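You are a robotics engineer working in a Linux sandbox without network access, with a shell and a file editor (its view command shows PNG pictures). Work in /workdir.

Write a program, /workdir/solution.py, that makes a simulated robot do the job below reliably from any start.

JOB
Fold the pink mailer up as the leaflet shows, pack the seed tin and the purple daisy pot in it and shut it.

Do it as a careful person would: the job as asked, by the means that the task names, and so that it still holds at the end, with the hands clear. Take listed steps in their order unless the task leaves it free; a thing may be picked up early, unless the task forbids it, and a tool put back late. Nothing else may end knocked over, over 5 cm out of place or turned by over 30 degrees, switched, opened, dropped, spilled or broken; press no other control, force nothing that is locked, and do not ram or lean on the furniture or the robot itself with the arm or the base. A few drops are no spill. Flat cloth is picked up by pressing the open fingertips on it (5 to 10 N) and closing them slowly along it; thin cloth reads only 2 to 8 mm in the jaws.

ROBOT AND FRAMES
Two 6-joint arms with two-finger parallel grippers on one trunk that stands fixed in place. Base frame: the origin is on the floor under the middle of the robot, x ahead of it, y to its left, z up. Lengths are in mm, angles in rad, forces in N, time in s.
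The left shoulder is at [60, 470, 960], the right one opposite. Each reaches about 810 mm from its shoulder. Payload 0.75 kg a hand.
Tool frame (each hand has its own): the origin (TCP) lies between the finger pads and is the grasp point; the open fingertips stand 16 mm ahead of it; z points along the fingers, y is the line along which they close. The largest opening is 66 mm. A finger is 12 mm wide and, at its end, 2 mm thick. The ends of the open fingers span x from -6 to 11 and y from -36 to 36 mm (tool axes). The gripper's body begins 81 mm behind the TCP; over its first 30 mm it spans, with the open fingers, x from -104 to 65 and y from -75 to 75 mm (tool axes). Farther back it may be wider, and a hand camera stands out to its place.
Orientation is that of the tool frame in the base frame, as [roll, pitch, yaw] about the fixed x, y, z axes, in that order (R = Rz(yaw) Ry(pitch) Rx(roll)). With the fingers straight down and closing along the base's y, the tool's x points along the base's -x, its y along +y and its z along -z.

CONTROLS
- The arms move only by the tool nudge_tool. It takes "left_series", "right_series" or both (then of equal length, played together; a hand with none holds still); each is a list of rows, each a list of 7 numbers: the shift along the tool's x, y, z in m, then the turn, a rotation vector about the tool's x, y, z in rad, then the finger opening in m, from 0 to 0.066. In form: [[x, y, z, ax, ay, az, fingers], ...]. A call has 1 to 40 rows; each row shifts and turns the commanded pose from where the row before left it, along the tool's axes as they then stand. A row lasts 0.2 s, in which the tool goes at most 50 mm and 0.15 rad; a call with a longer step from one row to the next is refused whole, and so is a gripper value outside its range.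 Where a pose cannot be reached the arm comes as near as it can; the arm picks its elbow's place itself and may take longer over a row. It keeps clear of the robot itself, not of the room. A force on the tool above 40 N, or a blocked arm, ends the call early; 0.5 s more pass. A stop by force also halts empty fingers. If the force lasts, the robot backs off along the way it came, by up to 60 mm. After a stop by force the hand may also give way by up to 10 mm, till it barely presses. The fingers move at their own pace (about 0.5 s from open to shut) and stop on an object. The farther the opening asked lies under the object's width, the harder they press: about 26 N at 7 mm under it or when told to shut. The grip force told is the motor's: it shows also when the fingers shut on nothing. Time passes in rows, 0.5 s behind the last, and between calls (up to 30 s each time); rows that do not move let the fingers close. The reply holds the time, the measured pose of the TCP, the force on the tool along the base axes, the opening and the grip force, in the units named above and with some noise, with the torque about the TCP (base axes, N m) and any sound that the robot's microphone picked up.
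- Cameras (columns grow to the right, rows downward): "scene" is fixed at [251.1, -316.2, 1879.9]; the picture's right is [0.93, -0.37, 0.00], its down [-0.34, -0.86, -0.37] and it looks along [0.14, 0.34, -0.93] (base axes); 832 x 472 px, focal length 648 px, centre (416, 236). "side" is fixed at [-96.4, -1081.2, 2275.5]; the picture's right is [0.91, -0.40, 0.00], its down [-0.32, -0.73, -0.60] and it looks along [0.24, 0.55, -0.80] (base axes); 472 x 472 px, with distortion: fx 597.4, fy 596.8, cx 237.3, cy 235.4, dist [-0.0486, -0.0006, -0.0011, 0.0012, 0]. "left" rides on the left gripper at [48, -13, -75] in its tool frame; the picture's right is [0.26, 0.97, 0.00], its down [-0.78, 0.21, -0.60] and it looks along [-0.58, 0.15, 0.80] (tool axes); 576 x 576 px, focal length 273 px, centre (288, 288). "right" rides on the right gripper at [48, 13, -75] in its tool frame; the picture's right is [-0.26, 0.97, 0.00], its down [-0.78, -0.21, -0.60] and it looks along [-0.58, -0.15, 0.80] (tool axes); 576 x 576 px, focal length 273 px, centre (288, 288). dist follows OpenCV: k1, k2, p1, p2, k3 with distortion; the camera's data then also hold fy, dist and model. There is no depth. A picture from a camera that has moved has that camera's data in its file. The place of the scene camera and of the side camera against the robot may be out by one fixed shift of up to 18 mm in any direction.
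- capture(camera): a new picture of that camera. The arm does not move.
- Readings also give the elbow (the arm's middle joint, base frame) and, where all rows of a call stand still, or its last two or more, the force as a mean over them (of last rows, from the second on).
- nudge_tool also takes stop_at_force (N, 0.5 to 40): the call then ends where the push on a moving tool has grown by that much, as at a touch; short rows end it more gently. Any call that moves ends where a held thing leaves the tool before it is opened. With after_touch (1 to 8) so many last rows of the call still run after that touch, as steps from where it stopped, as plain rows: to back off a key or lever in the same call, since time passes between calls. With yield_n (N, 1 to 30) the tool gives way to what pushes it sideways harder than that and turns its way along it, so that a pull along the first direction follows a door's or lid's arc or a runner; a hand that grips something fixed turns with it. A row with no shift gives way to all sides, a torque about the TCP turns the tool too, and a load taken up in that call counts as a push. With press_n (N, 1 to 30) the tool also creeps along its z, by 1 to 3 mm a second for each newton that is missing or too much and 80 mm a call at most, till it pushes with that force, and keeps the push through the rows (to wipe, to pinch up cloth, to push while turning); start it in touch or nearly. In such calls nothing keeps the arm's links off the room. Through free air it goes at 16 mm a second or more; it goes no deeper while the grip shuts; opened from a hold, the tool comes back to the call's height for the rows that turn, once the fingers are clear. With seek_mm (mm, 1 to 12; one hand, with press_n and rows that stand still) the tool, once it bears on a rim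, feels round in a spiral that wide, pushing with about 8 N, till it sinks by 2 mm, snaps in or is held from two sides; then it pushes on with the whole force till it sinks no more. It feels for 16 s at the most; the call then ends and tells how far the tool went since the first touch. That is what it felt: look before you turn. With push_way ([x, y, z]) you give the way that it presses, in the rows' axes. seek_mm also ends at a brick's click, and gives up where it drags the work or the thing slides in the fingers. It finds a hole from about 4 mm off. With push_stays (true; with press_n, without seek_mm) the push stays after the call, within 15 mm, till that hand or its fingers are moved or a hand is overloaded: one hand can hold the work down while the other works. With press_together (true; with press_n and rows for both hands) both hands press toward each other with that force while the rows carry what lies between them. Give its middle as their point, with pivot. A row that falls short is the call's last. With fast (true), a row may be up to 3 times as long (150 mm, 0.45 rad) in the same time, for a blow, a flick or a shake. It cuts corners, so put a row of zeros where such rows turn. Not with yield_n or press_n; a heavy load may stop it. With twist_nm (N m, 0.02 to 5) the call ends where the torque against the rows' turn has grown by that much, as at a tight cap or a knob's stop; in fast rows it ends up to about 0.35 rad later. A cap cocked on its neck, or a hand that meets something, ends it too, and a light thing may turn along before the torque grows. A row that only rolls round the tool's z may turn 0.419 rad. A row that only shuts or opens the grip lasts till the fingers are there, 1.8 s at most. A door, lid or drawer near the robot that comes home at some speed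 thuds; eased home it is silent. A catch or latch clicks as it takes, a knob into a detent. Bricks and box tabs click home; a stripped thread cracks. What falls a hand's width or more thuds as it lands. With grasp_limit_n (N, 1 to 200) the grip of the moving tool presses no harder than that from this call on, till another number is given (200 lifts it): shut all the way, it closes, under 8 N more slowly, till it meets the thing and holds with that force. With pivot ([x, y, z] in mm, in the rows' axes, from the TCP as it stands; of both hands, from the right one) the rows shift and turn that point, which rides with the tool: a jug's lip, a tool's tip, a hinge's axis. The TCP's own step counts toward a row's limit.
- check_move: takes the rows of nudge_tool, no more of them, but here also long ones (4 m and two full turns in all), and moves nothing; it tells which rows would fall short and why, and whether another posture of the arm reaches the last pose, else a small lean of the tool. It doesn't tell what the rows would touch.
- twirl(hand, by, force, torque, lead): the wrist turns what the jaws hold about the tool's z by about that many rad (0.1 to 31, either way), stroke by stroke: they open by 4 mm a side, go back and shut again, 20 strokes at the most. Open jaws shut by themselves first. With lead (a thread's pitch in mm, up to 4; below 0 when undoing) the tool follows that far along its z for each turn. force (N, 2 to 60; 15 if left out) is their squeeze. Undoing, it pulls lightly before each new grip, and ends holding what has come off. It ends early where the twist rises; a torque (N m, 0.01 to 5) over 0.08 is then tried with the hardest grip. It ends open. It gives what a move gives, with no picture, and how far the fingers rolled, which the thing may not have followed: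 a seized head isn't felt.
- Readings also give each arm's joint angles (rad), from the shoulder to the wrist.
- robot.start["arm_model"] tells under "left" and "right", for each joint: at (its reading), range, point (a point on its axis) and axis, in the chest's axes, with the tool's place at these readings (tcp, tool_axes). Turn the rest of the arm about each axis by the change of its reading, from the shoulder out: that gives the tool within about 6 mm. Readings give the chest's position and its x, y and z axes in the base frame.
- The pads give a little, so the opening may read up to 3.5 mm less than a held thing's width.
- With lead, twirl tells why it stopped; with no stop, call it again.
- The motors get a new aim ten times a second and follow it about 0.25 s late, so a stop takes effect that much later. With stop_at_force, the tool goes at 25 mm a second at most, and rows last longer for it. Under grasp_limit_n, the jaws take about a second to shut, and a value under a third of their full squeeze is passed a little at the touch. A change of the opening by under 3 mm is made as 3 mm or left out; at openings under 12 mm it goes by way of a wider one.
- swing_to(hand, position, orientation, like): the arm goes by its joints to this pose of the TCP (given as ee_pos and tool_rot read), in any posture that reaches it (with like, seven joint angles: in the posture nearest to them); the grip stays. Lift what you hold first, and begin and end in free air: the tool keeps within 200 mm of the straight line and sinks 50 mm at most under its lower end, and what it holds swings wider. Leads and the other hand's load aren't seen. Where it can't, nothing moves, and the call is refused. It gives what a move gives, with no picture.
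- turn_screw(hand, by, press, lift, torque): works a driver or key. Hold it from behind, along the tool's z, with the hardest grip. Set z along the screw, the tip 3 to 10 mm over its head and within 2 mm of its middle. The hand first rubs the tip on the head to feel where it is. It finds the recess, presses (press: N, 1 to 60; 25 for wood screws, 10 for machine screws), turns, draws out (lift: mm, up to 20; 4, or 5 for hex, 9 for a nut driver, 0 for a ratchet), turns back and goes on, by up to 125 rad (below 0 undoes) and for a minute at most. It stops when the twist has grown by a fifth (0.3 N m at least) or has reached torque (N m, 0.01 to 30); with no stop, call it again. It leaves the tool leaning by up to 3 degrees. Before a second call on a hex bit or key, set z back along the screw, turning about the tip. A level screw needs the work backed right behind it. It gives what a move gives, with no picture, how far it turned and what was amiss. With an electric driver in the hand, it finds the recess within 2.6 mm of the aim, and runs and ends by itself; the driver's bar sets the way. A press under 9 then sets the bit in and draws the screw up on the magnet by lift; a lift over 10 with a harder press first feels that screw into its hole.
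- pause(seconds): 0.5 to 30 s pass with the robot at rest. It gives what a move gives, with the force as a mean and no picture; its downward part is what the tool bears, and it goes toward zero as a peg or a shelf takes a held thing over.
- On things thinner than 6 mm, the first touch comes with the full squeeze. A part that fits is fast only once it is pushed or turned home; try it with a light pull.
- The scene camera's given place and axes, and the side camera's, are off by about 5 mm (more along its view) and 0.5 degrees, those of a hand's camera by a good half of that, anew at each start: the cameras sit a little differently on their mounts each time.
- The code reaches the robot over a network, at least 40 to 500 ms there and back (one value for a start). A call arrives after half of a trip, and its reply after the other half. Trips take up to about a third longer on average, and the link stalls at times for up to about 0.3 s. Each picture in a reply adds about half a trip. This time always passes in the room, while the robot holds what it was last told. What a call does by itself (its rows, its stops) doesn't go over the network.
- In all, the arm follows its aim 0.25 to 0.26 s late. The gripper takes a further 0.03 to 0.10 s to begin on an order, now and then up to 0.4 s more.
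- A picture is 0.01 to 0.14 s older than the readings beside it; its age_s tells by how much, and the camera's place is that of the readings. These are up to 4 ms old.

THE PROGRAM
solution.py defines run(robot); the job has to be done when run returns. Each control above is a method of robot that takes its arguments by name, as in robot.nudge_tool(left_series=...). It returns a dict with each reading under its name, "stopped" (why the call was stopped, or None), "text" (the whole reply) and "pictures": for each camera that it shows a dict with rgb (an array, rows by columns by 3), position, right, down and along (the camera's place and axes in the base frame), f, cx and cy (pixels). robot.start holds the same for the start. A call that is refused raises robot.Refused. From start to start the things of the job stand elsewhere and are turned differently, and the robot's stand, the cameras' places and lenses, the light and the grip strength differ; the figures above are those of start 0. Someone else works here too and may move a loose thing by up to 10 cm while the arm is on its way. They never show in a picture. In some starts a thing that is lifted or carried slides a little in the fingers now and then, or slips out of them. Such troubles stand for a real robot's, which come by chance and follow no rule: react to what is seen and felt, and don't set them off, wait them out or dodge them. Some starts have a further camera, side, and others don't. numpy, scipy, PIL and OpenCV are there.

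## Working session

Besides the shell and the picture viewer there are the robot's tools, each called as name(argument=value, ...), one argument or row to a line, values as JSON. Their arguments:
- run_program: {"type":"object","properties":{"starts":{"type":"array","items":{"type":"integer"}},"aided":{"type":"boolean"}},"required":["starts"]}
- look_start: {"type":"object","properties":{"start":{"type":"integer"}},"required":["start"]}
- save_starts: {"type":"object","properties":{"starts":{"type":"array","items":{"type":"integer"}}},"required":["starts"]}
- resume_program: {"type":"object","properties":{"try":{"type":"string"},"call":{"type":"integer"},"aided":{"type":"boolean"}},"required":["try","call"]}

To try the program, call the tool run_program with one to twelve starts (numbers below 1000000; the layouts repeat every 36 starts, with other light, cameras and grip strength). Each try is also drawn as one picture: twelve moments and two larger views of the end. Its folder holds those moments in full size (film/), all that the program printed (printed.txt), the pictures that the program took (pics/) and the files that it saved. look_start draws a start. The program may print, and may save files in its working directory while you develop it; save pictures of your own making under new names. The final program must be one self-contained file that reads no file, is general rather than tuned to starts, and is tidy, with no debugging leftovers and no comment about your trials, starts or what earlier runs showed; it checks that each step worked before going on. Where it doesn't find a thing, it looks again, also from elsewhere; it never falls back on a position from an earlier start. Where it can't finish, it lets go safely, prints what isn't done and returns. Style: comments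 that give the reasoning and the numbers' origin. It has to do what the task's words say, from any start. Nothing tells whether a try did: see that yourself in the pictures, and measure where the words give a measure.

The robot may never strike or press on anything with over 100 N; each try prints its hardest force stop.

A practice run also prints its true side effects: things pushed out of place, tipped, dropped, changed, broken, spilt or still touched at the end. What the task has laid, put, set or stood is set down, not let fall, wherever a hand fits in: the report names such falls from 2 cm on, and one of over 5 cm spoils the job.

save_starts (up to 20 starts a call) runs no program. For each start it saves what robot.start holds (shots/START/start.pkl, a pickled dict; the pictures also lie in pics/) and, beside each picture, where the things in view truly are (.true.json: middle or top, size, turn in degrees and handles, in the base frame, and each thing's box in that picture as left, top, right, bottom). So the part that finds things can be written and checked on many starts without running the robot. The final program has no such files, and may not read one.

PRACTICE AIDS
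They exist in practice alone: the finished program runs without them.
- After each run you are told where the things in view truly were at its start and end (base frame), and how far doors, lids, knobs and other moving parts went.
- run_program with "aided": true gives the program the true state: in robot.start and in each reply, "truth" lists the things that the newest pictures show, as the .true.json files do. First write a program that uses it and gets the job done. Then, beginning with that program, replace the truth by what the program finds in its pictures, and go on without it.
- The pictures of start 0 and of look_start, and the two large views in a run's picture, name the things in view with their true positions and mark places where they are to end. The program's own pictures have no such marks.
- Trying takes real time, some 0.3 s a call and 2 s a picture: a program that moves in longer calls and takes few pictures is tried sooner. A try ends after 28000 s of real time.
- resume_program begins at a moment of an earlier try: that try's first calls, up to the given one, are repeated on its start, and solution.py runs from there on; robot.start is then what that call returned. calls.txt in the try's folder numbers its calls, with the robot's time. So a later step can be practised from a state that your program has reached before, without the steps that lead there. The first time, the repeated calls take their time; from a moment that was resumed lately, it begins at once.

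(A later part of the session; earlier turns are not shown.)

```bash
cd /workdir; ls; ls dev; wc -l dev/*.py; cat dev/mk.sh dev/chk.sh
```

```text
__pycache__
dev
pics
runs
shots
solution.py
start0
tmp
a_kin.py
a_model.py
b_arm.py
bot1.py
bot2.py
c_steps.py
card0.py
chk.sh
e1.py
e10.py
e11.py
e12.py
e13.py
e14.py
e15.py
e16.py
e17.py
e18.py
e19.py
e2.py
e20.py
e21.py
e22.py
e23.py
e24.py
e25.py
e26.py
e27.py
e28.py
e3.py
e4.py
e5.py
e6.py
e7.py
e8.py
e9.py
end.py
fake.py
kin0.py
last.sh
lib0.py
lib1.py
mk.sh
mont.py
qs.py
srch.py
viz.py
z_dev.py
   105 dev/a_kin.py
    65 dev/a_model.py
   316 dev/b_arm.py
    82 dev/bot1.py
   105 dev/bot2.py
   125 dev/c_steps.py
    84 dev/card0.py
    22 dev/e1.py
    22 dev/e10.py
    19 dev/e11.py
    29 dev/e12.py
    27 dev/e13.py
     3 dev/e14.py
    23 dev/e15.py
    28 dev/e16.py
    68 dev/e17.py
    82 dev/e18.py
    84 dev/e19.py
    17 dev/e2.py
    94 dev/e20.py
   109 dev/e21.py
   168 dev/e22.py
   193 dev/e23.py
   202 dev/e24.py
   236 dev/e25.py
   258 dev/e26.py
   273 dev/e27.py
   297 dev/e28.py
    14 dev/e3.py
    15 dev/e4.py
    17 dev/e5.py
    12 dev/e6.py
    23 dev/e7.py
    27 dev/e8.py
    19 dev/e9.py
     5 dev/end.py
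    30 dev/fake.py
    19 dev/kin0.py
    70 dev/lib0.py
    21 dev/lib1.py
    10 dev/mont.py
     3 dev/qs.py
    45 dev/srch.py
    65 dev/viz.py
    81 dev/z_dev.py
  3612 total
cd /workdir; cat dev/a_kin.py dev/a_model.py dev/b_arm.py dev/c_steps.py dev/z_dev.py "$@" > solution.py; python3 -m py_compile solution.py
cd /workdir; sh dev/mk.sh $1 && python3 dev/fake.py ${2:-21} && grep TROUBLE tmp/out.txt | cut -c1-200; python3 dev/viz.py tmp/trace.pkl | python3 -c "
import sys,re
for l in sys.stdin:
    p=l.strip().split('; '); c=[x for x in p[2:] if re.search(r'-r\.|table|platform|\.(rail|body|cam|d405)-',x)]
    if c: print(p[0],p[1],c)"
```

```bash
cd /workdir; cat dev/a_kin.py dev/a_model.py dev/b_arm.py
```

```text
import re

import cv2
import numpy as np
from scipy.spatial.distance import cdist
from scipy.spatial.transform import Rotation

SIDE = {'left': 1, 'right': -1}
OTHER = {'left': 'right', 'right': 'left'}
TABLE = 740.0


def vec(*v):
    return np.array(v, float)


def unit(v):
    return np.asarray(v, float) / np.linalg.norm(v)


def turn(v):
    """Rotation matrix of a rotation vector."""
    return cv2.Rodrigues(np.asarray(v, float))[0]


def turn_of(R):
    return Rotation.from_matrix(R).as_rotvec()


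def yawed(a):
    return turn((0, 0, a))


def pointing(azimuth, dip, roll=0.0):
    """Tool axes for fingers that point along a compass direction, `dip` degrees
    below level. At roll 0 the jaws close level and the hand camera is underneath."""
    return yawed(np.radians(azimuth)) @ turn((0, np.radians(90 + dip), 0)) @ yawed(np.radians(roll))


UPPER_ARM, FOREARM, HAND = vec(60, 0, 300), 300.0, 200.0
JOINT_RANGE = np.array([[-3.054, 3.054], [-1.815, 1.221], [0.035, 3.106],
                        [-3.054, 3.054], [-1.832, 2.199], [-3.054, 3.054]])
WRIST_TO_TOOL = np.array([[0, 0, 1], [0, 1, 0], [-1, 0, 0.]])


def shoulder(hand):
    return vec(60, 470 * SIDE[hand], 960)


def chain(hand, q):
    """TCP, tool axes, and a point on and the direction of each joint's axis."""
    s = SIDE[hand]
    R1 = yawed(-s * q[0])
    R2 = R1 @ turn((0, q[1], 0))
    R3 = R2 @ turn((0, q[2] - np.pi / 2, 0))
    R4 = R3 @ turn((-s * q[3], 0, 0))
    R5 = R4 @ turn((0, q[4], 0))
    R = R5 @ turn((-s * q[5], 0, 0)) @ WRIST_TO_TOOL
    base = shoulder(hand)
    elbow = base + R2 @ UPPER_ARM
    wrist = elbow + FOREARM * R3[:, 0]
    points = np.array([base, base, elbow, wrist, wrist, wrist])
    axes = np.array([-s * R1[:, 2], R2[:, 1], R3[:, 1], -s * R4[:, 0], R5[:, 1], -s * R[:, 2]])
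    return wrist + HAND * R[:, 2], R, points, axes


def forward(hand, q):
    return chain(hand, q)[:2]


def reach_to(hand, wrist):
    """The first three joints for this place of the wrist; None if it is too far."""
    d = wrist - shoulder(hand)
    far, upper = np.linalg.norm(d), np.linalg.norm(UPPER_ARM)
    if far > upper + FOREARM - 0.01:
        return None
    bend = np.arctan2(UPPER_ARM[0], UPPER_ARM[2])
    return vec(-SIDE[hand] * np.arctan2(d[1], d[0]),
               np.pi / 2 - np.arctan2(d[2], np.hypot(d[0], d[1])) - bend
               - np.arccos((upper ** 2 + far ** 2 - FOREARM ** 2) / (2 * upper * far)),
               np.pi + bend - np.arccos((upper ** 2 + FOREARM ** 2 - far ** 2) / (2 * upper * FOREARM)))


def postures(hand, p, R):
    """Both wrist postures that put the TCP at this pose; none if it is too far."""
    s, q = SIDE[hand], reach_to(hand, p - HAND * R[:, 2])
    if q is None:
        return []
    M = (yawed(-s * q[0]) @ turn((0, q[1] + q[2] - np.pi / 2, 0))).T @ R @ WRIST_TO_TOOL.T
    a, b, c = np.arctan2(M[1, 0], -M[2, 0]), np.arccos(np.clip(M[0, 0], -1, 1)), np.arctan2(M[0, 1], M[0, 2])
    return [vec(*q, wrap(-s * (a + k)), b * sign, wrap(-s * (c + k))) for k, sign in ((0, 1), (np.pi, -1))]


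def wrap(a):
    return (a + np.pi) % (2 * np.pi) - np.pi


def nearest_posture(hand, p, R, near):
    """The posture for this pose that the arm comes to from `near` without a jump."""
    options = [near + wrap(q - near) for q in postures(hand, p, R)]
    return min(options, key=lambda q: abs(q - near).sum()) if options else None


def in_range(q, margin=0.0):
    return bool((q > JOINT_RANGE[:, 0] + margin).all() and (q < JOINT_RANGE[:, 1] - margin).all())


# ---------------------------------------------------------------- the mailer

CARD = 2.8


def mirrored(half):
    return half + [(u, -v) for u, v in half[::-1]]


def die_line():
    """Each panel of the flat blank: its parent, a point on its crease, the axis it folds
    up about and its outline. The mailer's frame has its origin on the table under the
    middle of the floor, u toward the lid, v to the left and z up."""
    panels = {
        'floor': (None, None, None, mirrored([(-54, 83.4), (54, 83.4)])),
        'front': ('floor', (-54, 0), (0, 1), mirrored([(-108.2, 0.1), (-111, 7), (-118.2, 10), (-118.2, 79.85), (-54, 79.85)])),
        'back': ('floor', (54, 0), (0, -1), mirrored([(54, 79.85), (119, 79.85)])),
        'lid': ('back', (119, 0), (0, -1), mirrored([(119, 72), (223.7, 72)])),
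        'tuck': ('lid', (223.7, 0), (0, -1), mirrored([(223.7, 67.8), (261.4, 67.8), (271.4, 65.1), (279.2, 58.5), (283.1, 48.5)]))}
    ear = [(56.5, 79.85), (56.5, 124.5), (61, 130.2), (101.3, 130.2), (115.3, 105), (116.7, 79.85)]
    wing = [(121.5, 72), (123.4, 82.6), (126.8, 91.2), (134.7, 102.7), (146.8, 114.6), (165.9, 128.5), (197.8, 128.4), (217.8, 72)]
    for side, s in SIDE.items():
        for name, parent, outline in (
                ('outer', 'floor', [(-55.6, 83.4), (-55.6, 148.2), (55.6, 148.2), (55.6, 83.4)]),
                ('top', side + ' outer', [(-51.6, 148.2), (-51.5, 155.1), (51.5, 155.1), (51.6, 148.2)]),
                ('inner', side + ' top', [(-51.5, 155.1), (-48.5, 218.9), (48.5, 218.9), (51.5, 155.1)]),
                ('front ear', 'front', [(-u, v) for u, v in ear]), ('back ear', 'back', ear), ('wing', 'lid', wing)):
            panels[f'{side} {name}'] = (parent, (0, s * outline[0][1]), (s, 0), [(u, s * v) for u, v in outline])
    return panels


PANELS = die_line()


def panel_poses(angles):
    """For each panel the turn and shift that take a flat point (u, v, height over the
    card's middle) to its place when the creases are folded by `angles` (degrees)."""
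    poses = {'floor': (np.eye(3), vec(0, 0, CARD / 2))}
    for name, (parent, point, axis, _) in PANELS.items():
        if parent:
            R, t = poses[parent]
            Q, c = turn(np.radians(angles.get(name, 0)) * vec(*axis, 0)), vec(*point, 0)
            poses[name] = (R @ Q, R @ (c - Q @ c) + t)
    return poses


def on_panel(name, angles, u, v, height=0.0):
    R, t = panel_poses(angles)[name]
    return R @ vec(u, v, height) + t


def panel_grid(outline, step):
    """Points spread over a panel and along its rim."""
    corners = np.array(outline, np.float32)
    (u0, v0), (u1, v1) = corners.min(0), corners.max(0)
    points = [p for p in np.mgrid[u0:u1:step, v0:v1:step].reshape(2, -1).T
              if cv2.pointPolygonTest(corners, (float(p[0]), float(p[1])), True) > step / 3]
    for a, b in zip(corners, np.roll(corners, -1, 0)):
        points += list(np.linspace(a, b, int(np.linalg.norm(b - a) / step) + 1, endpoint=False))
    return np.c_[np.array(points), np.zeros(len(points))]


COARSE = {name: panel_grid(panel[3], 22) for name, panel in PANELS.items()}


# ---------------------------------------------------------------- moving the arms

# Points of the hand in tool axes. The fingertips end 16 mm ahead of the TCP and
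# their middle is 2.5 mm off its x.
TIP = vec(2.5, 0, 15.5)
OPEN = 66.0
# Joint stiffness in N m/rad, from how far the command must lead to give a push.
STIFFNESS = vec(68, 330, 290, 30, 70, 20)
# The hand as balls (x, y, z, radius) in tool axes: fingers, rail, body and both cameras.
HAND_BALLS = np.array([(2, y, z, r) for s in (-1, 1) for y, z, r in ((34 * s, 10, 7), (40 * s, -12, 15), (44 * s, -45, 26), (56 * s, -82, 26))]
                      + [(2, 0, 10, 7), (2, 0, -15, 18), (0, 0, -50, 30), (0, 0, -110, 48), (0, 0, -180, 48),
                         (42, 0, -82, 26), (-62, 0, -108, 32), (-103, 0, -108, 32)], float)
PLATFORM = (175.0, 840.0)       # the robot's own platform lies behind this x and below this z


def arm_balls(hand, q):
    """Hand and forearm as balls in the base frame."""
    p, R, points, _ = chain(hand, q)
    return np.vstack([np.c_[HAND_BALLS[:, :3] @ R.T + p, HAND_BALLS[:, 3]],
                      np.c_[np.linspace(points[3], points[2], 6), np.full(6, 45)]])


class Trouble(Exception):
    """A step did not go as it should."""


def pad_tip(y, width=OPEN):
    """The inner edge of the fingertip on the tool's +y (1) or -y (-1) side."""
    return TIP + vec(0, y * width / 2, 0)


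class Goal:
    """Where a point of the hand is to be. What is left out stays as it was."""

    def __init__(self, point=None, axes=None, tip=None, width=None, push=None):
        self.point, self.axes, self.tip, self.width, self.push = point, axes, tip, width, push


def joint_lag(hand, q):
    """Middle and half width (rad) of the band by which each joint trails its command:
    gravity droops the shoulder and elbow, and friction grows with their load."""
    p, R, points, axes = chain(hand, q)
    weights = (((points[1] + points[2]) / 2, 7.8, 1), ((points[2] + points[3]) / 2, 6.9, 2),
               (points[3] + 90 * R[:, 2], 9.8, 5))
    load = np.zeros(6)
    for place, newtons, last in weights:
        arms = place - points[:last + 1]
        load[:last + 1] += newtons / 1000 * (arms[:, 0] * axes[:last + 1, 1] - arms[:, 1] * axes[:last + 1, 0])
    middle = -load * vec(0, 2.7, 2.0, 9, 9, 0)
    half = vec(2.4, 2.0, 2.0, 3.5, 4.0, 3.0) + abs(load) * vec(0, 1.7, 1.7, 0, 0, 0)
    return middle / 1000, half / 1000


class Arm:
    """One arm: what it reads, what it was told, and where it is meant to be."""

    def __init__(self, hand, reading):
        self.hand = hand
        self.offset = np.zeros(6)       # true joint angles less their readings
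        self.trim = np.zeros((2, 6))    # lag beyond the model, going down and going up
        self.tip = TIP
        self.read(reading)
        self.width = float(np.clip(self.opening, 0, OPEN))
        self.start_from(self.measured)

    def read(self, reading):
        h = self.hand
        p = np.array(reading[h + '_ee_pos'], float)
        R = Rotation.from_euler('xyz', reading[h + '_tool_rot']).as_matrix()
        q = np.delete(np.array(reading[h + '_joint angles'], float), 2)
        for _ in range(2):              # the pose reading is steadier than the joint readings
            at, axes_now, points, axes = chain(h, q)
            J = np.hstack([np.cross(axes, at - points) / 200, axes])
            q = q + np.linalg.solve(J @ J.T + 1e-3 * np.eye(6), J @ np.r_[(p - at) / 200, turn_of(R @ axes_now.T)])
        self.measured, self.q = (p, R), q
        self.opening = reading[h + '_width']
        self.force = np.array(reading[h + '_contact_force'], float)

    def start_from(self, commanded):
        self.commanded = commanded
        self.q_told = nearest_posture(self.hand, *commanded, self.q)
        self.aim = self.q + self.offset
        self.way = np.zeros(6)
        self.push = np.zeros(3)

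    def pose(self):
        return forward(self.hand, self.q + self.offset)

    def command_for(self, q, width, push):
        """The pose to command so that the true joints come to q, pushing with this force."""
        self.way = np.clip(self.way + (q - self.aim) / 0.0007, -1, 1)
        middle, half = joint_lag(self.hand, q)
        p, R, points, axes = chain(self.hand, q)
        torque = np.cross(axes, p + R @ self.tip - points) @ push / 1000
        up = (self.way + 1) / 2
        self.q_told = (q - self.offset + middle + half * self.way + torque / STIFFNESS
                       + up * self.trim[1] + (1 - up) * self.trim[0])
        if not in_range(self.q_told):
            raise Trouble(f'the {self.hand} arm cannot take that pose {q}')
        self.aim, self.width, self.push = q, width, push
        return (*forward(self.hand, self.q_told), width)

    def learn(self, q_before):
        """After a move through free air, a joint that moved shows its real lag."""
        middle, half = joint_lag(self.hand, self.q)
        for j in range(6):
            if abs(self.way[j]) == 1 and (self.q[j] - q_before[j]) * self.way[j] > 0.001:
                side = int(self.way[j] > 0)
                extra = self.q_told[j] - self.q[j] - middle[j] - half[j] * self.way[j]
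                self.trim[side, j] += 0.6 * (np.clip(extra, -0.012, 0.012) - self.trim[side, j])


class Arms:
    """Moves both hands in the mailer's frame: origin under the middle of its floor,
    u toward the lid, v to the left, z up from the table."""

    def __init__(self, robot):
        self.robot = robot
        self.arm = {h: Arm(h, robot.start) for h in SIDE}
        self.axes, self.origin = np.eye(3), vec(0, 0, TABLE)
        self.text = ''
        self.obstacles = lambda: np.zeros((0, 4))

    def take(self, reply):
        for arm in self.arm.values():
            arm.read(reply)
        self.text = reply['text']
        return reply

    def to_base(self, p, R):
        return self.origin + self.axes @ p, self.axes @ R

    def from_base(self, p, R):
        return self.axes.T @ (p - self.origin), self.axes.T @ R

    def pose(self, hand):
        return self.from_base(*self.arm[hand].pose())

    def aim(self, hand):
        return self.from_base(*forward(hand, self.arm[hand].aim))

    def tip(self, hand):
        p, R = self.pose(hand)
        return p + R @ self.arm[hand].tip

    def miss(self, hand):
        """How far the working point of the hand is from where it is meant to be."""
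        p, R = self.aim(hand)
        return self.tip(hand) - p - R @ self.arm[hand].tip

    def swing(self, hand, p, R):
        """An absolute move in the base frame, after which the commanded pose is known exactly."""
        self.take(self.robot.swing_to(hand=hand, position=[float(x) for x in p],
                                      orientation=[float(x) for x in Rotation.from_matrix(R).as_euler('xyz')]))
        self.arm[hand].start_from((p, R))

    def stations(self, hand, goals):
        """TCP, axes, opening and push at the start and at each goal."""
        arm = self.arm[hand]
        out = [(*self.aim(hand), arm.width, self.axes.T @ arm.push)]
        for g in goals:
            p, R, width, push = out[-1]
            point = p + R @ (arm.tip if g.tip is None else g.tip) if g.point is None else vec(*g.point)
            arm.tip = arm.tip if g.tip is None else g.tip
            R = R if g.axes is None else g.axes
            out.append((point - R @ arm.tip, R, width if g.width is None else g.width,
                        push if g.push is None else vec(*g.push)))
        return out

    def move(self, goals, step=25.0, free=False, rest=0, **options):
        """Straight lines through the goals of one or both hands, `step` mm a row."""
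        goals = {h: g if isinstance(g, list) else [g] for h, g in goals.items()}
        count = max(map(len, goals.values()))
        ways = {h: self.stations(h, g + [Goal()] * (count - len(g))) for h, g in goals.items()}
        tracks = {h: [] for h in ways}
        for i in range(count):
            n = 1
            for way in ways.values():
                (p0, R0, _, f0), (p1, R1, _, f1) = way[i:i + 2]
                n = max(n, np.linalg.norm(p1 - p0) / step, np.linalg.norm(turn_of(R0.T @ R1)) / 0.1,
                        np.linalg.norm(f1 - f0) / 5)
            n = int(np.ceil(n - 1e-6))
            for h, way in ways.items():
                (p0, R0, w0, f0), (p1, R1, w1, f1) = way[i:i + 2]
                for t in np.arange(1, n + 1) / n:
                    near = tracks[h][-1][0] if tracks[h] else self.arm[h].aim
                    q = nearest_posture(h, *self.to_base(p0 + t * (p1 - p0), R0 @ turn(t * turn_of(R0.T @ R1))), near)
                    if q is None or not in_range(q - self.arm[h].offset, 0.015):
                        raise Trouble(f'the {h} arm cannot reach {p1} {q}')
                    tracks[h].append((q, w0 + t * (w1 - w0), self.axes @ (f0 + t * (f1 - f0))))
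        return self.play(tracks, free, rest, **options)

    def posture_for(self, hand, goals):
        """Of the wrist's two postures for the first goal, the one from which all the goals
        are reached clear of the end stops; if both are, the nearer one."""
        arm, tip = self.arm[hand], self.arm[hand].tip
        poses = [self.to_base(p, R) for p, R, _, _ in self.stations(hand, goals)[1:]]
        arm.tip = tip
        options = []
        for first in postures(hand, *poses[0]):
            q, room = first, 0.25
            for pose in poses:
                q = nearest_posture(hand, *pose, q)
                if q is None:
                    raise Trouble(f'the {hand} arm cannot reach {pose[0]}')
                room = min(room, (q - arm.offset - JOINT_RANGE[:, 0]).min(), (JOINT_RANGE[:, 1] - q + arm.offset).min())
            if room > 0.03:
                options.append((abs(first - arm.aim).sum() - 40 * room, first))
        if not options:
            raise Trouble(f'the {hand} arm cannot reach {poses[0][0]}')
        return min(options, key=lambda o: o[0])[1]

    def route(self, hand, end):
        """A clear way to these joint angles. The wrist goes in straight lines while its own
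        joints turn evenly, which passes their straight posture without a whirl. Where the
        direct way is blocked, the wrist first draws back and comes in from a like place."""
        arm, s = self.arm[hand], SIDE[hand]
        other, things = arm_balls(OTHER[hand], self.arm[OTHER[hand]].aim), self.obstacles()

        def gaps(q):
            balls = arm_balls(hand, q)
            X, radius = balls[:, :3], balls[:, 3]
            return vec((X[:, 2] - TABLE - radius).min(),
                       (np.maximum(X[:, 0] - PLATFORM[0], X[:, 2] - PLATFORM[1]) - radius).min(),
                       *[(cdist(X, o[:, :3]) - o[:, 3] - radius[:, None]).min() for o in (other, things)])

        wanted = np.minimum(vec(20, 10, 25, 20), np.minimum(gaps(arm.aim), gaps(end)) - 2)

        def leg(a, b):
            count = int(max(np.linalg.norm(b[:3] - a[:3]) / 25, abs(b[3:] - a[3:]).max() / 0.13)) + 1
            track = []
            for k in range(1, count + 1):
                at = a + (b - a) * k / count
                q = reach_to(hand, at[:3])
                if q is None or not in_range(np.r_[q, at[3:]] - arm.offset, 0.02) or (gaps(np.r_[q, at[3:]]) < wanted).any():
                    return None
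                track.append(np.r_[q, at[3:]])
            return track

        first, last = (np.r_[chain(hand, q)[2][3], q[3:]] for q in (arm.aim, end))
        detours = [vec(x, s * y, z, 0, 0, 0) for x, y, z in (
            (0, 0, 0), (0, 0, 60), (0, 70, 30), (-60, 0, 60), (0, 0, 130), (-40, 90, 100), (-110, 30, 120),
            (0, 170, 60), (-40, 30, 220), (-90, 200, 180))]
        outs = [(first + d, leg(first, first + d)) for d in detours]
        ins = [(last + d, leg(last + d, last)) for d in detours]
        pairs = [(a, b) for a in outs for b in ins if a[1] and b[1]]
        for (a, out), (b, back) in sorted(pairs, key=lambda p: len(p[0][1]) + len(p[1][1]) + np.linalg.norm((p[0][0] - p[1][0])[:3]) / 25):
            across = leg(a, b)
            if across:
                return out + across + back
        raise Trouble(f'no clear way for the {hand} arm')

    def travel(self, hand, goal, then=()):
        """Through free air to a goal, arriving in a posture that suits the goals after it."""
        track = self.route(hand, self.posture_for(hand, [goal, *then]))
        width = self.stations(hand, [goal])[1][2]
        return self.play({hand: [(q, width, np.zeros(3)) for q in track]}, True)

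    def play(self, tracks, free=False, rest=0, **options):
        """Sends the tracks as rows. A call also ends where a panel slips from between the
        jaws, which is harmless here: both arms then go on from where they stand."""
        before = {h: self.arm[h].q for h in tracks}
        todo = [{h: self.arm[h].command_for(*s) for h, s in zip(tracks, stations)} for stations in zip(*tracks.values())]
        todo += todo[-1:] * rest
        slips = 0
        while todo:
            series, done = self.rows_for(todo)
            reply = self.take(self.robot.nudge_tool(**series, **options))
            if not reply['stopped'] and 'approached as far' not in reply['text']:
                todo = todo[done[-1] + 1:]
            elif 'left the tool' in (reply['stopped'] or '') and slips < 6:
                slips += 1
                row = re.search(r'row (\d+)', reply['stopped'])
                held = {h: (*arm.commanded, arm.width) for h, arm in self.arm.items()}
                todo = [{**held, **stage} for stage in todo[done[int(row[1]) - 1 if row else -1]:]]
                for arm in self.arm.values():
                    arm.commanded = arm.measured
            else:
                for arm in self.arm.values():
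                    arm.start_from(arm.measured)
                raise Trouble('a move ended early: ' + (reply['stopped'] or reply['text']))
        for h in tracks if free is True else free or ():
            self.arm[h].learn(before[h])
        return reply

    def rows_for(self, stages):
        """The rows of one call, and the stage that each belongs to. A call has at most 40
        rows, and none may shift the tool by over 50 mm or turn it by over 0.15 rad."""
        series, done = {h + '_series': [] for h in stages[0]}, []
        for i, stage in enumerate(stages):
            steps = {}
            for h, (p, R, width) in stage.items():
                p0, R0 = self.arm[h].commanded
                steps[h] = (R0.T @ (p - p0) / 1000, turn_of(R0.T @ R), float(width) / 1000)
            n = int(max(max(np.linalg.norm(d) / 0.048, np.linalg.norm(a) / 0.145) for d, a, _ in steps.values())) + 1
            if len(done) + n > 40:
                break
            done += [i] * n
            for h, (d, a, width) in steps.items():
                series[h + '_series'] += [[*(d @ turn(a * k / n) / n).tolist(), *(a / n).tolist(), width] for k in range(n)]
                self.arm[h].commanded = stage[h][:2]
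        return series, done

    def settle(self, *hands, within=0.8):
        """Takes out what is left of the lag; only for hands in free air."""
        for _ in range(3):
            off = [h for h in hands if np.linalg.norm(self.miss(h)) > within]
            if not off:
                break
            for h in off:
                arm = self.arm[h]
                error = arm.aim - arm.q - arm.offset
                arm.way = np.where(abs(error) > 0.0008, np.sign(error), arm.way)
            self.move({h: Goal() for h in off}, free=True)
```

```bash
cd /workdir; cat dev/c_steps.py dev/z_dev.py
```

```text
HEEL = vec(6.5, 0, 16)
def arc(deg,r,off=0):
    a=np.radians(deg); return r*np.cos(a)+off*np.sin(a), r*np.sin(a)-off*np.cos(a)
def mp(h,az,dip,roll=0): return pointing(az*SIDE[h],dip,roll*SIDE[h])
def mv(h,u,v,z): return vec(u,v*SIDE[h],z)
def hold(A,h,point,R,force=16,width=OPEN,tip=HEEL,z=2.5,up=25):
    P=vec(*point,z); A.travel(h,Goal(P+(0,0,up),R,tip,width),[Goal(P)]); A.move({h:Goal(P+(0,0,7))},free=True)
    A.move({h:[Goal(P+(0,0,2.5)),Goal(push=(0,0,-force))]},step=3)
def let_go(A,h,up=30):
    p,R=A.aim(h); A.move({h:[Goal(push=(0,0,0)),Goal(p+R@A.arm[h].tip+(0,0,up))]},free=True)
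def wing_goal(th,la,om,beta=15,w=None,at=(178,110),push=None):
    ang={'back':th,'lid':la,'left wing':om}; Q,t=panel_poses(ang)['left wing']
    return Goal(Q@vec(*at,0)+t,Q@pointing(-90-beta,0,-90),vec(2.5,0,0),w,push)
def P1(th): return wing_goal(th,np.interp(th,[30,90],[0,-3]),np.interp(th,[0,90,130],[38,10,-2]))
def P2(th,F=0,w=None): return wing_goal(th,np.interp(th,[44,90,160],[0,-7,-10]),np.interp(th,[44,90,130],[25,10,-3]),32,w,(185,110),(0,0,-F))
L,Rr='left','right'
def to_box(A,x,y,z=740): return A.from_base(vec(x,y,z),np.eye(3))[0]
def friction_lift(S,A,h,edge,out,R,goals):
    """edge: point on the table at the card's edge; out: unit vector away from the card"""
    A.travel(h,Goal(edge+9*out+(0,0,45),R,pad_tip(SIDE[h]),OPEN),[Goal(edge)]+goals); A.move({h:Goal(edge+9*out+(0,0,6))},free=True); A.settle(h)
    A.move({h:[Goal(edge+6*out),Goal(push=(0,0,-10))]},step=3); S.show('table',[h]); z=vec(0,0,A.tip(h)[2])
    A.move({h:[Goal(edge+6*out+z,push=(0,0,-6)),Goal(edge+z,push=-11*out+(0,0,-6))]},step=3); S.show('edge',[h])
def park(S,A):
    R=A.axes.T@pointing(40,85,90); c=to_box(A,*S.things['seed tin']['centre'][:2]); d=to_box(A,530,-190)
    A.travel(Rr,Goal(c+(0,0,60),R,TIP,OPEN)); A.move({Rr:Goal(c+(0,0,5))},free=True); A.move({Rr:Goal(width=40)},rest=3)
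    A.move({Rr:[Goal(c+(0,0,40)),Goal(d+(0,0,40)),Goal(d+(0,0,4))]}); A.move({Rr:Goal(width=OPEN)},rest=2); A.move({Rr:Goal(d+(0,0,70))}); S.show('parked',[Rr])
def drag(S,A):
    R=mp(L,-90,88,-90); hold(A,L,(0,0),R,14,tip=TIP); S.show('on',[L]); A.move({L:Goal((-20,-20,5))},step=6); S.show('dragged',[L]); let_go(A,L); S.show('free',[L]); S.sync()
def wing(S,A):
    hold(A,Rr,(170,-40),pointing(70,48,0)); S.sync()
    def W(a,r=56.5,F=8):
        v,z=arc(a,r); fv,fz=arc(a,-F); return Goal((182,72+v,z),push=(0,fv,fz))
    G=[W(a) for a in (3,6,12,18,26,34,42,50,58,66,74)]+[W(74,F=0),Goal((182,135,45))]
    friction_lift(S,A,L,vec(182,128.5,0),vec(0,1,0),pointing(-90,80,-90),G); A.move({L:G}); S.show('off',[L]); let_go(A,Rr)
def back1(S,A):
    hold(A,Rr,(-15,-30),pointing(70,48,0)); S.sync(); g=wing_goal(0,0,38,w=40)
    A.travel(L,Goal(g.point-55*g.axes[:,2],g.axes,g.tip,40),[P1(a) for a in range(0,91,10)]+[P2(a) for a in range(90,166,15)]); A.move({L:g},free=True); A.move({L:Goal(width=0)},rest=3)
    A.move({L:[P1(a) for a in list(range(5,91,5))+[80,70,60,50,44]]}); S.show('back44',[L]); let_go(A,Rr,45)
    p,R=A.aim(L); d=to_box(A,400,45); A.move({L:Goal(p+R@A.arm[L].tip+(d[0],d[1],1))},step=8); A.move({L:Goal(width=30)},rest=2); S.capture(camera='scene'); S.show('carried',[L]); S.sync()
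def side_hold(S,A,h,u=-10,F=26): hold(A,h,(u,142*SIDE[h]),mp(h,-90,38,0),F); S.sync()
def back2(S,A):
    side_hold(S,A,Rr); A.move({L:P2(44)},free=True); A.move({L:Goal(width=0)},rest=3); S.show('regrip',[L])
    for a0 in (44,84,124):
        A.move({L:[P2(a,np.interp(a,[44,70],[0,4])) for a in np.linspace(a0,a0+40,9)[1:]]}); S.show(f'back{a0+40}',[L])
    A.move({L:[P2(th,np.interp(th,[80,148],[0,4])) for th in range(160,89,-5)]+[wing_goal(84,0,10,32,None,(185,110),(0,0,0))]})
    A.move({L:Goal(width=40)},rest=2); p,R=A.aim(L); A.move({L:Goal(p-50*R[:,2])}); S.capture(camera='scene'); S.show('off',[L]); S.sync()
def front(S,A):
    v=-50
    def W(a,r=64.2,F=8,off=0,w=None):
        u,z=arc(a,r,off); fu,fz=arc(a,-F); return Goal((-54-u,v,z),push=(-fu,0,fz),width=w)
    G=[W(a) for a in (3,6,12,18,26,34,42,50,58)]
    friction_lift(S,A,L,vec(-118.2,v,0),vec(-1,0,0),pointing(0,80,-90),G); A.move({L:G}); S.show('58',[L])
    A.move({L:[W(66,60,4,2),W(74,55,0,2),W(82,50,0,2),W(90,48,0,2)]}); S.show('90',[L])
    for a0 in(90,126): A.move({L:[W(a,48,0,2,35) for a in range(a0+9,a0+37,9)]}); S.show(f'{a0+36}',[L])
    A.move({L:[W(a,48,0,2) for a in range(150,69,-10)]+[Goal((-85,v,90))]}); S.capture(camera='scene'); S.show('done',[L]); S.sync()
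def ears(S,A,h):
    for wall,su,az in(('back',1,(-125,-60)),('front',-1,(-55,-115))):
        nm=f'{h} {wall} ear'; base=dict(S.ang)
        def E(a,off=5.5,s=38): return Goal(on_panel(nm,{**base,nm:a},su*76,(80+s)*SIDE[h],-off),mp(h,np.interp(a,[0,160],az),40,0),TIP,0)
        G=[E(a) for a in range(0,166,15)]; g=E(0,14,75)
        A.travel(h,g,G); A.move({h:[E(0,14),*G[:7]]}); S.show(wall+'90',[h]); A.move({h:G[7:]}); S.show(wall+'165',[h])
        A.move({h:G[-2:3:-1]+[E(45,10,70)]}); S.show('off',[h])
    S.sync()
def chain_point(h,o,t,r,off=0,panel='inner'):
    return on_panel(f'{h} {panel}',{h+' outer':o,h+' top':t/2,h+' inner':t/2},SIDE_U,((155.1 if panel=='inner' else 83.4)+r)*SIDE[h],-off)
SIDE_U=-14
def curl(S,A,h):
    def W(o,t,r=63.8,F=8,off=0,w=None):
        p=chain_point(h,o,t,r,off)-(0,0,1.4*(off==0)); return Goal(p,push=F*unit(chain_point(h,o,t,0)-chain_point(h,o,t,60)),width=w)
    G=[W(0,a) for a in (3,6,12,18,26,34,42,50,58)]
    friction_lift(S,A,h,mv(h,SIDE_U,218.9,0),mv(h,0,1,0),mp(h,-90,80,-90),G); A.move({h:G}); S.show('58',[h])
    A.move({h:[W(5,64,60,4,2),W(12,68,55,0,2),W(20,72,50,0,2),W(35,80,50,0,2),W(45,90,50,0,2)]}); S.show('45/90',[h])
    A.move({h:[W(42,105,50,0,2),W(35,120,50,0,2),W(32,128,50,0,2)]}); S.show('32/128',[h])
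    A.move({h:[W(42,105,50,0,2),W(35,80,50,0,2),W(20,55,50,0,2),W(15,40,60,0,10)]}); S.show('off',[h]); S.sync()
def steps(S,A,*todo):
    for name,f,*a in todo:
        print('--',name)
        try: f(S,A,*a); S.keep(name)
        except Trouble as e: S.show('TROUBLE '+([l for l in str(e).split('\n') if 'reach' in l or 'stopped' in l]+[str(e)])[0][:200]); return
def swap(S,A,h,u=-10): let_go(A,OTHER[h],45); side_hold(S,A,h,u)

def axes_of(z,y):
    """tool axes: fingers along z, closing along y, hand camera (x) as low as can be"""
    z=unit(z); y=unit(y-z*(y@z)); return np.column_stack([np.cross(y,z),y,z])
def floor_hold(S,A,h,v=-35,F=24,u=-8,w=OPEN):
    R=pointing(180,98,0); P=vec(u,v,2.5)
    A.travel(h,Goal(P+(-12,0,85),R,TIP,w),[Goal(P)]); A.move({h:Goal(P+(0,0,8))},free=True)
    A.move({h:[Goal(P+(0,0,2.5)),Goal(push=(0,0,-F))]},step=3); S.sync()
def back2(S,A):
    side_hold(S,A,Rr); A.move({L:P2(44)},free=True); A.move({L:Goal(width=0)},rest=3)
    A.move({L:[P2(a,np.interp(a,[44,70,128],[0,4,6])) for a in np.linspace(44,130,18)[1:]]}); S.show('130',[L]); expect(S,back=128)
    let_go(A,Rr); S.show('unheld',[L]); S.sync()
    def B(th,off=4,F=0,r=50): return Goal(on_panel('back',{'back':th},54+r,-55,-off),pointing(125,45,-60),TIP,0,(0,0,-F))
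    th=S.ang['back']; A.travel(Rr,B(th,35),[B(th),B(170)]); A.move({Rr:B(th,4,3)},step=6); S.show('touch',[Rr])
    A.move({L:[P2(a,F) for a,F in((136,5),(143,3),(150,2))],Rr:[B(a,4,F) for a,F in((138,6),(146,8),(154,10))]},step=6); S.show('both')
    A.move({L:Goal(width=30,push=(0,0,0))},rest=2); p,R=A.aim(L); A.move({L:Goal(p-50*R[:,2])}); S.show('Loff',[Rr]); expect(S,back=152)
    hold(A,L,(-10,145),mp(L,-90,38,0),22)
    for a in(162,170): A.move({Rr:B(a,4,12)},step=6); S.show(f'{a}',[Rr])
    A.move({Rr:[B(a,4,(a-100)/10) for a in range(160,99,-10)]}); S.show('100',[Rr])
    A.move({Rr:[B(90),Goal(B(90).point+(20,-20,15))]}); S.show('off',[Rr]); expect(S,back=88); let_go(A,L); S.sync()
def front1(S,A):
    v=-20; floor_hold(S,A,Rr,-35,18,u=5)
    def W(a,r=64.2,F=8,off=0,w=None):
        u,z=arc(a,r,off); fu,fz=arc(a,-F); return Goal((-54-u,v,z),push=(-fu,0,fz),width=w)
def pinch_over(S,A,h,panel,at,s,tilt,last=170):
    """at: place along the crease (flat coordinates of a point on it)"""
    S.watch=[panel,PANELS[panel][0]]; base={**S.ang,panel:0}; Q,t=panel_poses(base)[panel]; c=Q@vec(*at,0)+t; n=Q[:,2]; axis=Q@vec(*PANELS[panel][2],0); d=np.cross(n,axis)
    up=axis*np.sign(axis[2]); z=-d*np.cos(np.radians(tilt))-up*np.sin(np.radians(tilt)); R=axes_of(z,n); y=1
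    if R[2,0]>0: R=axes_of(z,-n); y=-1
    def P(a,r,off=2.4): a=np.radians(a); return c+r*(np.cos(a)*d+np.sin(a)*n)+off*(np.sin(a)*d-np.cos(a)*n)
    def G(a,r,off=2.4):
        p=P(a,r,off); w=float(np.clip((p-c)@n+1.4+np.interp(a,[110,135],[6,0]),0,OPEN)) if a>=90 else s+10
        return Goal(p,R,pad_tip(y,w),w)
    a0=S.ang[panel]; sweep=[G(a,s+2) for a in np.linspace(a0,90,4)]
    g=G(a0,s+2,14); A.travel(h,Goal(g.point-35*z,R,g.tip,g.width),sweep); A.move({h:g},free=True)
    A.move({h:sweep}); S.show('90',[h])
    A.move({h:[G(a,s+2) for a in(105,120)]}); S.show('120',[h]); A.move({h:[G(a,s+2) for a in(132,144,154)]}); S.show('154',[h])
    A.move({h:Goal(width=0,tip=TIP)},rest=2); S.show('shut',[h])
    A.move({h:[G(a,s+2) for a in(150,135,120,100,90)]+[G(90,s+2,25)]}); S.show('off',[h])
    A.move({h:Goal(A.tip(h)-35*z)}); expect(S,**{panel:93})
def ears(S,A,h):
    for wall,su in(('back',1),('front',-1)):
        pinch_over(S,A,h,f'{h} {wall} ear',(su*(54+27),79.85*SIDE[h]),20,30); S.sync()


import pickle, builtins, os, sys
np.set_printoptions(precision=1, suppress=True, linewidth=200)
_out = open('out.txt', 'w')
def print(*a, **k): builtins.print(*a, file=_out, flush=True)
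NAMES = {'front wall': 'front', 'back wall': 'back', 'lid': 'lid', 'tuck flap': 'tuck'}
for _s in SIDE:
    NAMES.update({_s + ' outer wall': _s + ' outer', _s + ' wall top': _s + ' top', _s + ' inner wall': _s + ' inner',
                  _s + ' front ear': _s + ' front ear', _s + ' back ear': _s + ' back ear', _s + ' lid wing': _s + ' wing'})
def short(k): return ''.join(w[0] for w in k.split()).upper() if ' ' in k else k
class Spy:
    """wraps the robot: counts calls, keeps the truth and a trace"""
    def __init__(s, robot):
        s.watch = []; s.robot = robot; s.start = robot.start; s.Refused = robot.Refused; s.n = 0; s.ang = dict.fromkeys(NAMES.values(),0.0); s.things = {}; s.trace = []; s.arms = None; s.note(robot.start); s.last = robot.start
    def sync(s):
        P={'front wall':(-54,0),'back wall':(54,0),'left outer wall':(0,83.4),'right outer wall':(0,-83.4)}; a=[];b=[]
        for t in s.fresh:
            k=t['name'].replace('pink mailer ','')
            if k=='pink mailer': a.append((0,0)); b.append(t['centre'][:2]); yaw=t['yaw']+90
            if k in P: a.append(P[k]); b.append(t['pivot'][:2])
        if not a: return
        a=np.array(a,float); b=np.array(b); da=a-a.mean(0); db=b-b.mean(0)
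        ang=np.arctan2((da[:,0]*db[:,1]-da[:,1]*db[:,0]).sum(),(da*db).sum()) if len(a)>2 else np.radians(yaw)
        A=s.arms; A.axes=yawed(ang); A.origin=vec(*(b.mean(0)-A.axes[:2,:2]@a.mean(0)),740)
    def note(s, r):
        if 'truth' in r: s.fresh = r['truth']
        for t in r.get('truth') or []:
            k = t['name'].replace('pink mailer ', ''); s.things[k] = t
            if k in NAMES: s.ang[NAMES[k]] = t['now']
        seen = {NAMES[t['name'][12:]]: t for t in r.get('truth') or [] if t['name'][12:] in NAMES}; s.stale = [k for k in s.ang if k not in seen]
        def elev(a, b, axis):
            d = vec(*b) - vec(*a); axis = unit(axis); out = np.cross(vec(0, 0, 1), axis); return np.degrees(np.arctan2(d[2], d @ out)) % 360
        for wall, kids in (('back', ('lid', 'left back ear', 'right back ear')), ('front', ('left front ear', 'right front ear')), ('left outer', ('left top',)), ('right outer', ('right top',))):
            for k in kids:
                if wall in s.stale and k in seen and s.arms:
                    m = s.things['pink mailer']; Rb = yawed(np.radians(m['yaw'] + 90)); X = Rb.T @ (vec(*seen[k]['pivot']) - vec(*m['centre']))
                    out = np.cross(vec(0, 0, 1), vec(*PANELS[wall][2], 0)); a = np.degrees(np.arctan2(X[2], (X - vec(*PANELS[wall][1], 0)) @ out))
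                    if 'ear' in k:
                        ax = Rb.T @ vec(*seen[k]['axis']); ax = ax * np.sign(ax[2] if abs(ax[2]) > .1 else (ax @ out) * (X - vec(*PANELS[wall][1], 0)) @ out); a = np.degrees(np.arctan2(ax[2], ax @ out))
                    s.ang[wall] = a; s.stale.remove(wall)
    def __getattr__(s, name):
        def f(**k):
            r = getattr(s.robot, name)(**k); s.n += 1; s.note(r)
            if 'left_ee_pos' in r: s.last = r
            for l in r.get('text', '').split('\n'):
                if any(w in l for w in ('short', 'sound', 'heard', 'click', 'left the tool')): print('   >>', s.n, l[:200])
            return r
        return f
    def box(s):
        m = s.things.get('pink mailer')
        return m and (vec(*m['centre']), m['yaw'] + 90, m['tilt'])
    def show(s, tag='', hands=SIDE):
        A = s.arms; o = f'{s.n} {tag}'
        for h in hands:
            a = A.arm[h]; o += f" |{h[0]} {A.tip(h)} e{A.miss(h)} F{np.round(A.axes.T @ a.force).astype(int)}" + (f' w{a.opening}' if .5 < a.opening < 65 else '')
        b = s.box(); ang = {k: round(v) for k, v in s.ang.items()}
        if b: o += f' box{np.round(A.axes.T @ (b[0] - A.origin)).astype(int)} {b[1] - np.degrees(np.arctan2(A.axes[1,0], A.axes[0,0])):.0f} {b[2]}'
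        old = s.trace[-1]['ang'] if s.trace else {}
        print(o, *[f'{short(k)}={v}' for k, v in ang.items() if v != round(old.get(k, 0))], *[short(k)+'?' for k in s.watch if k in s.stale])
        s.trace.append(dict(n=s.n, tag=tag, ang=dict(s.ang), box=b, frame=(A.axes, A.origin), hands={h: (*A.pose(h), A.arm[h].opening) for h in SIDE}, q={h: A.arm[h].aim for h in SIDE}))
        pickle.dump(s.trace, open('trace.pkl', 'wb'))
    def keep(s, name):
        A = s.arms; print('CHECKPOINT', name, s.n)
        pickle.dump(dict(n=s.n, arm={h: a.__dict__ for h, a in A.arm.items()}, axes=A.axes, origin=A.origin, ang=s.ang), open(name + '.pkl', 'wb'))
def begin(robot, resume=None):
    S = Spy(robot); A = S.arms = Arms(S)
    def obstacles():
        X=np.vstack([COARSE[n]@Q.T+t for n,(Q,t) in panel_poses(S.ang).items()]); X=X[X[:,2]>8]@A.axes.T+A.origin
        return np.vstack([np.c_[X,np.full(len(X),6.)],[[*S.things[k]['centre'],30] for k in('seed tin','purple daisy pot') if k in S.things]+[[550,450,740,110]]])
    A.obstacles=obstacles
    if resume:
        d = pickle.load(open('/workdir/runs/' + resume + '.pkl', 'rb')); S.n = d['n']; A.axes, A.origin = d['axes'], d['origin']; S.ang.update({k: d['ang'][k] for k in S.stale})
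        for h in SIDE: A.arm[h].__dict__.update(d['arm'][h])
    else:
        A.arm['left'].offset = np.radians([-.49, .08, -.13, 1.01, .26, -4.69]); A.arm['right'].offset = np.radians([.88, 1.06, -1.21, -3.41, 1.22, -.21])
        for h, s in SIDE.items(): A.swing(h, vec(320, 220 * s, 950), pointing(-60 * s, 85))
        c0, a = pickle.load(open('/workdir/tmp/poses.pkl', 'rb'))[21]; A.axes, A.origin = yawed(a), vec(*c0, 740)
    return S, A
def expect(S,**k):
    if type(S.robot).__name__=='Fake': S.ang.update({a.replace('_',' '):b for a,b in k.items()})
```

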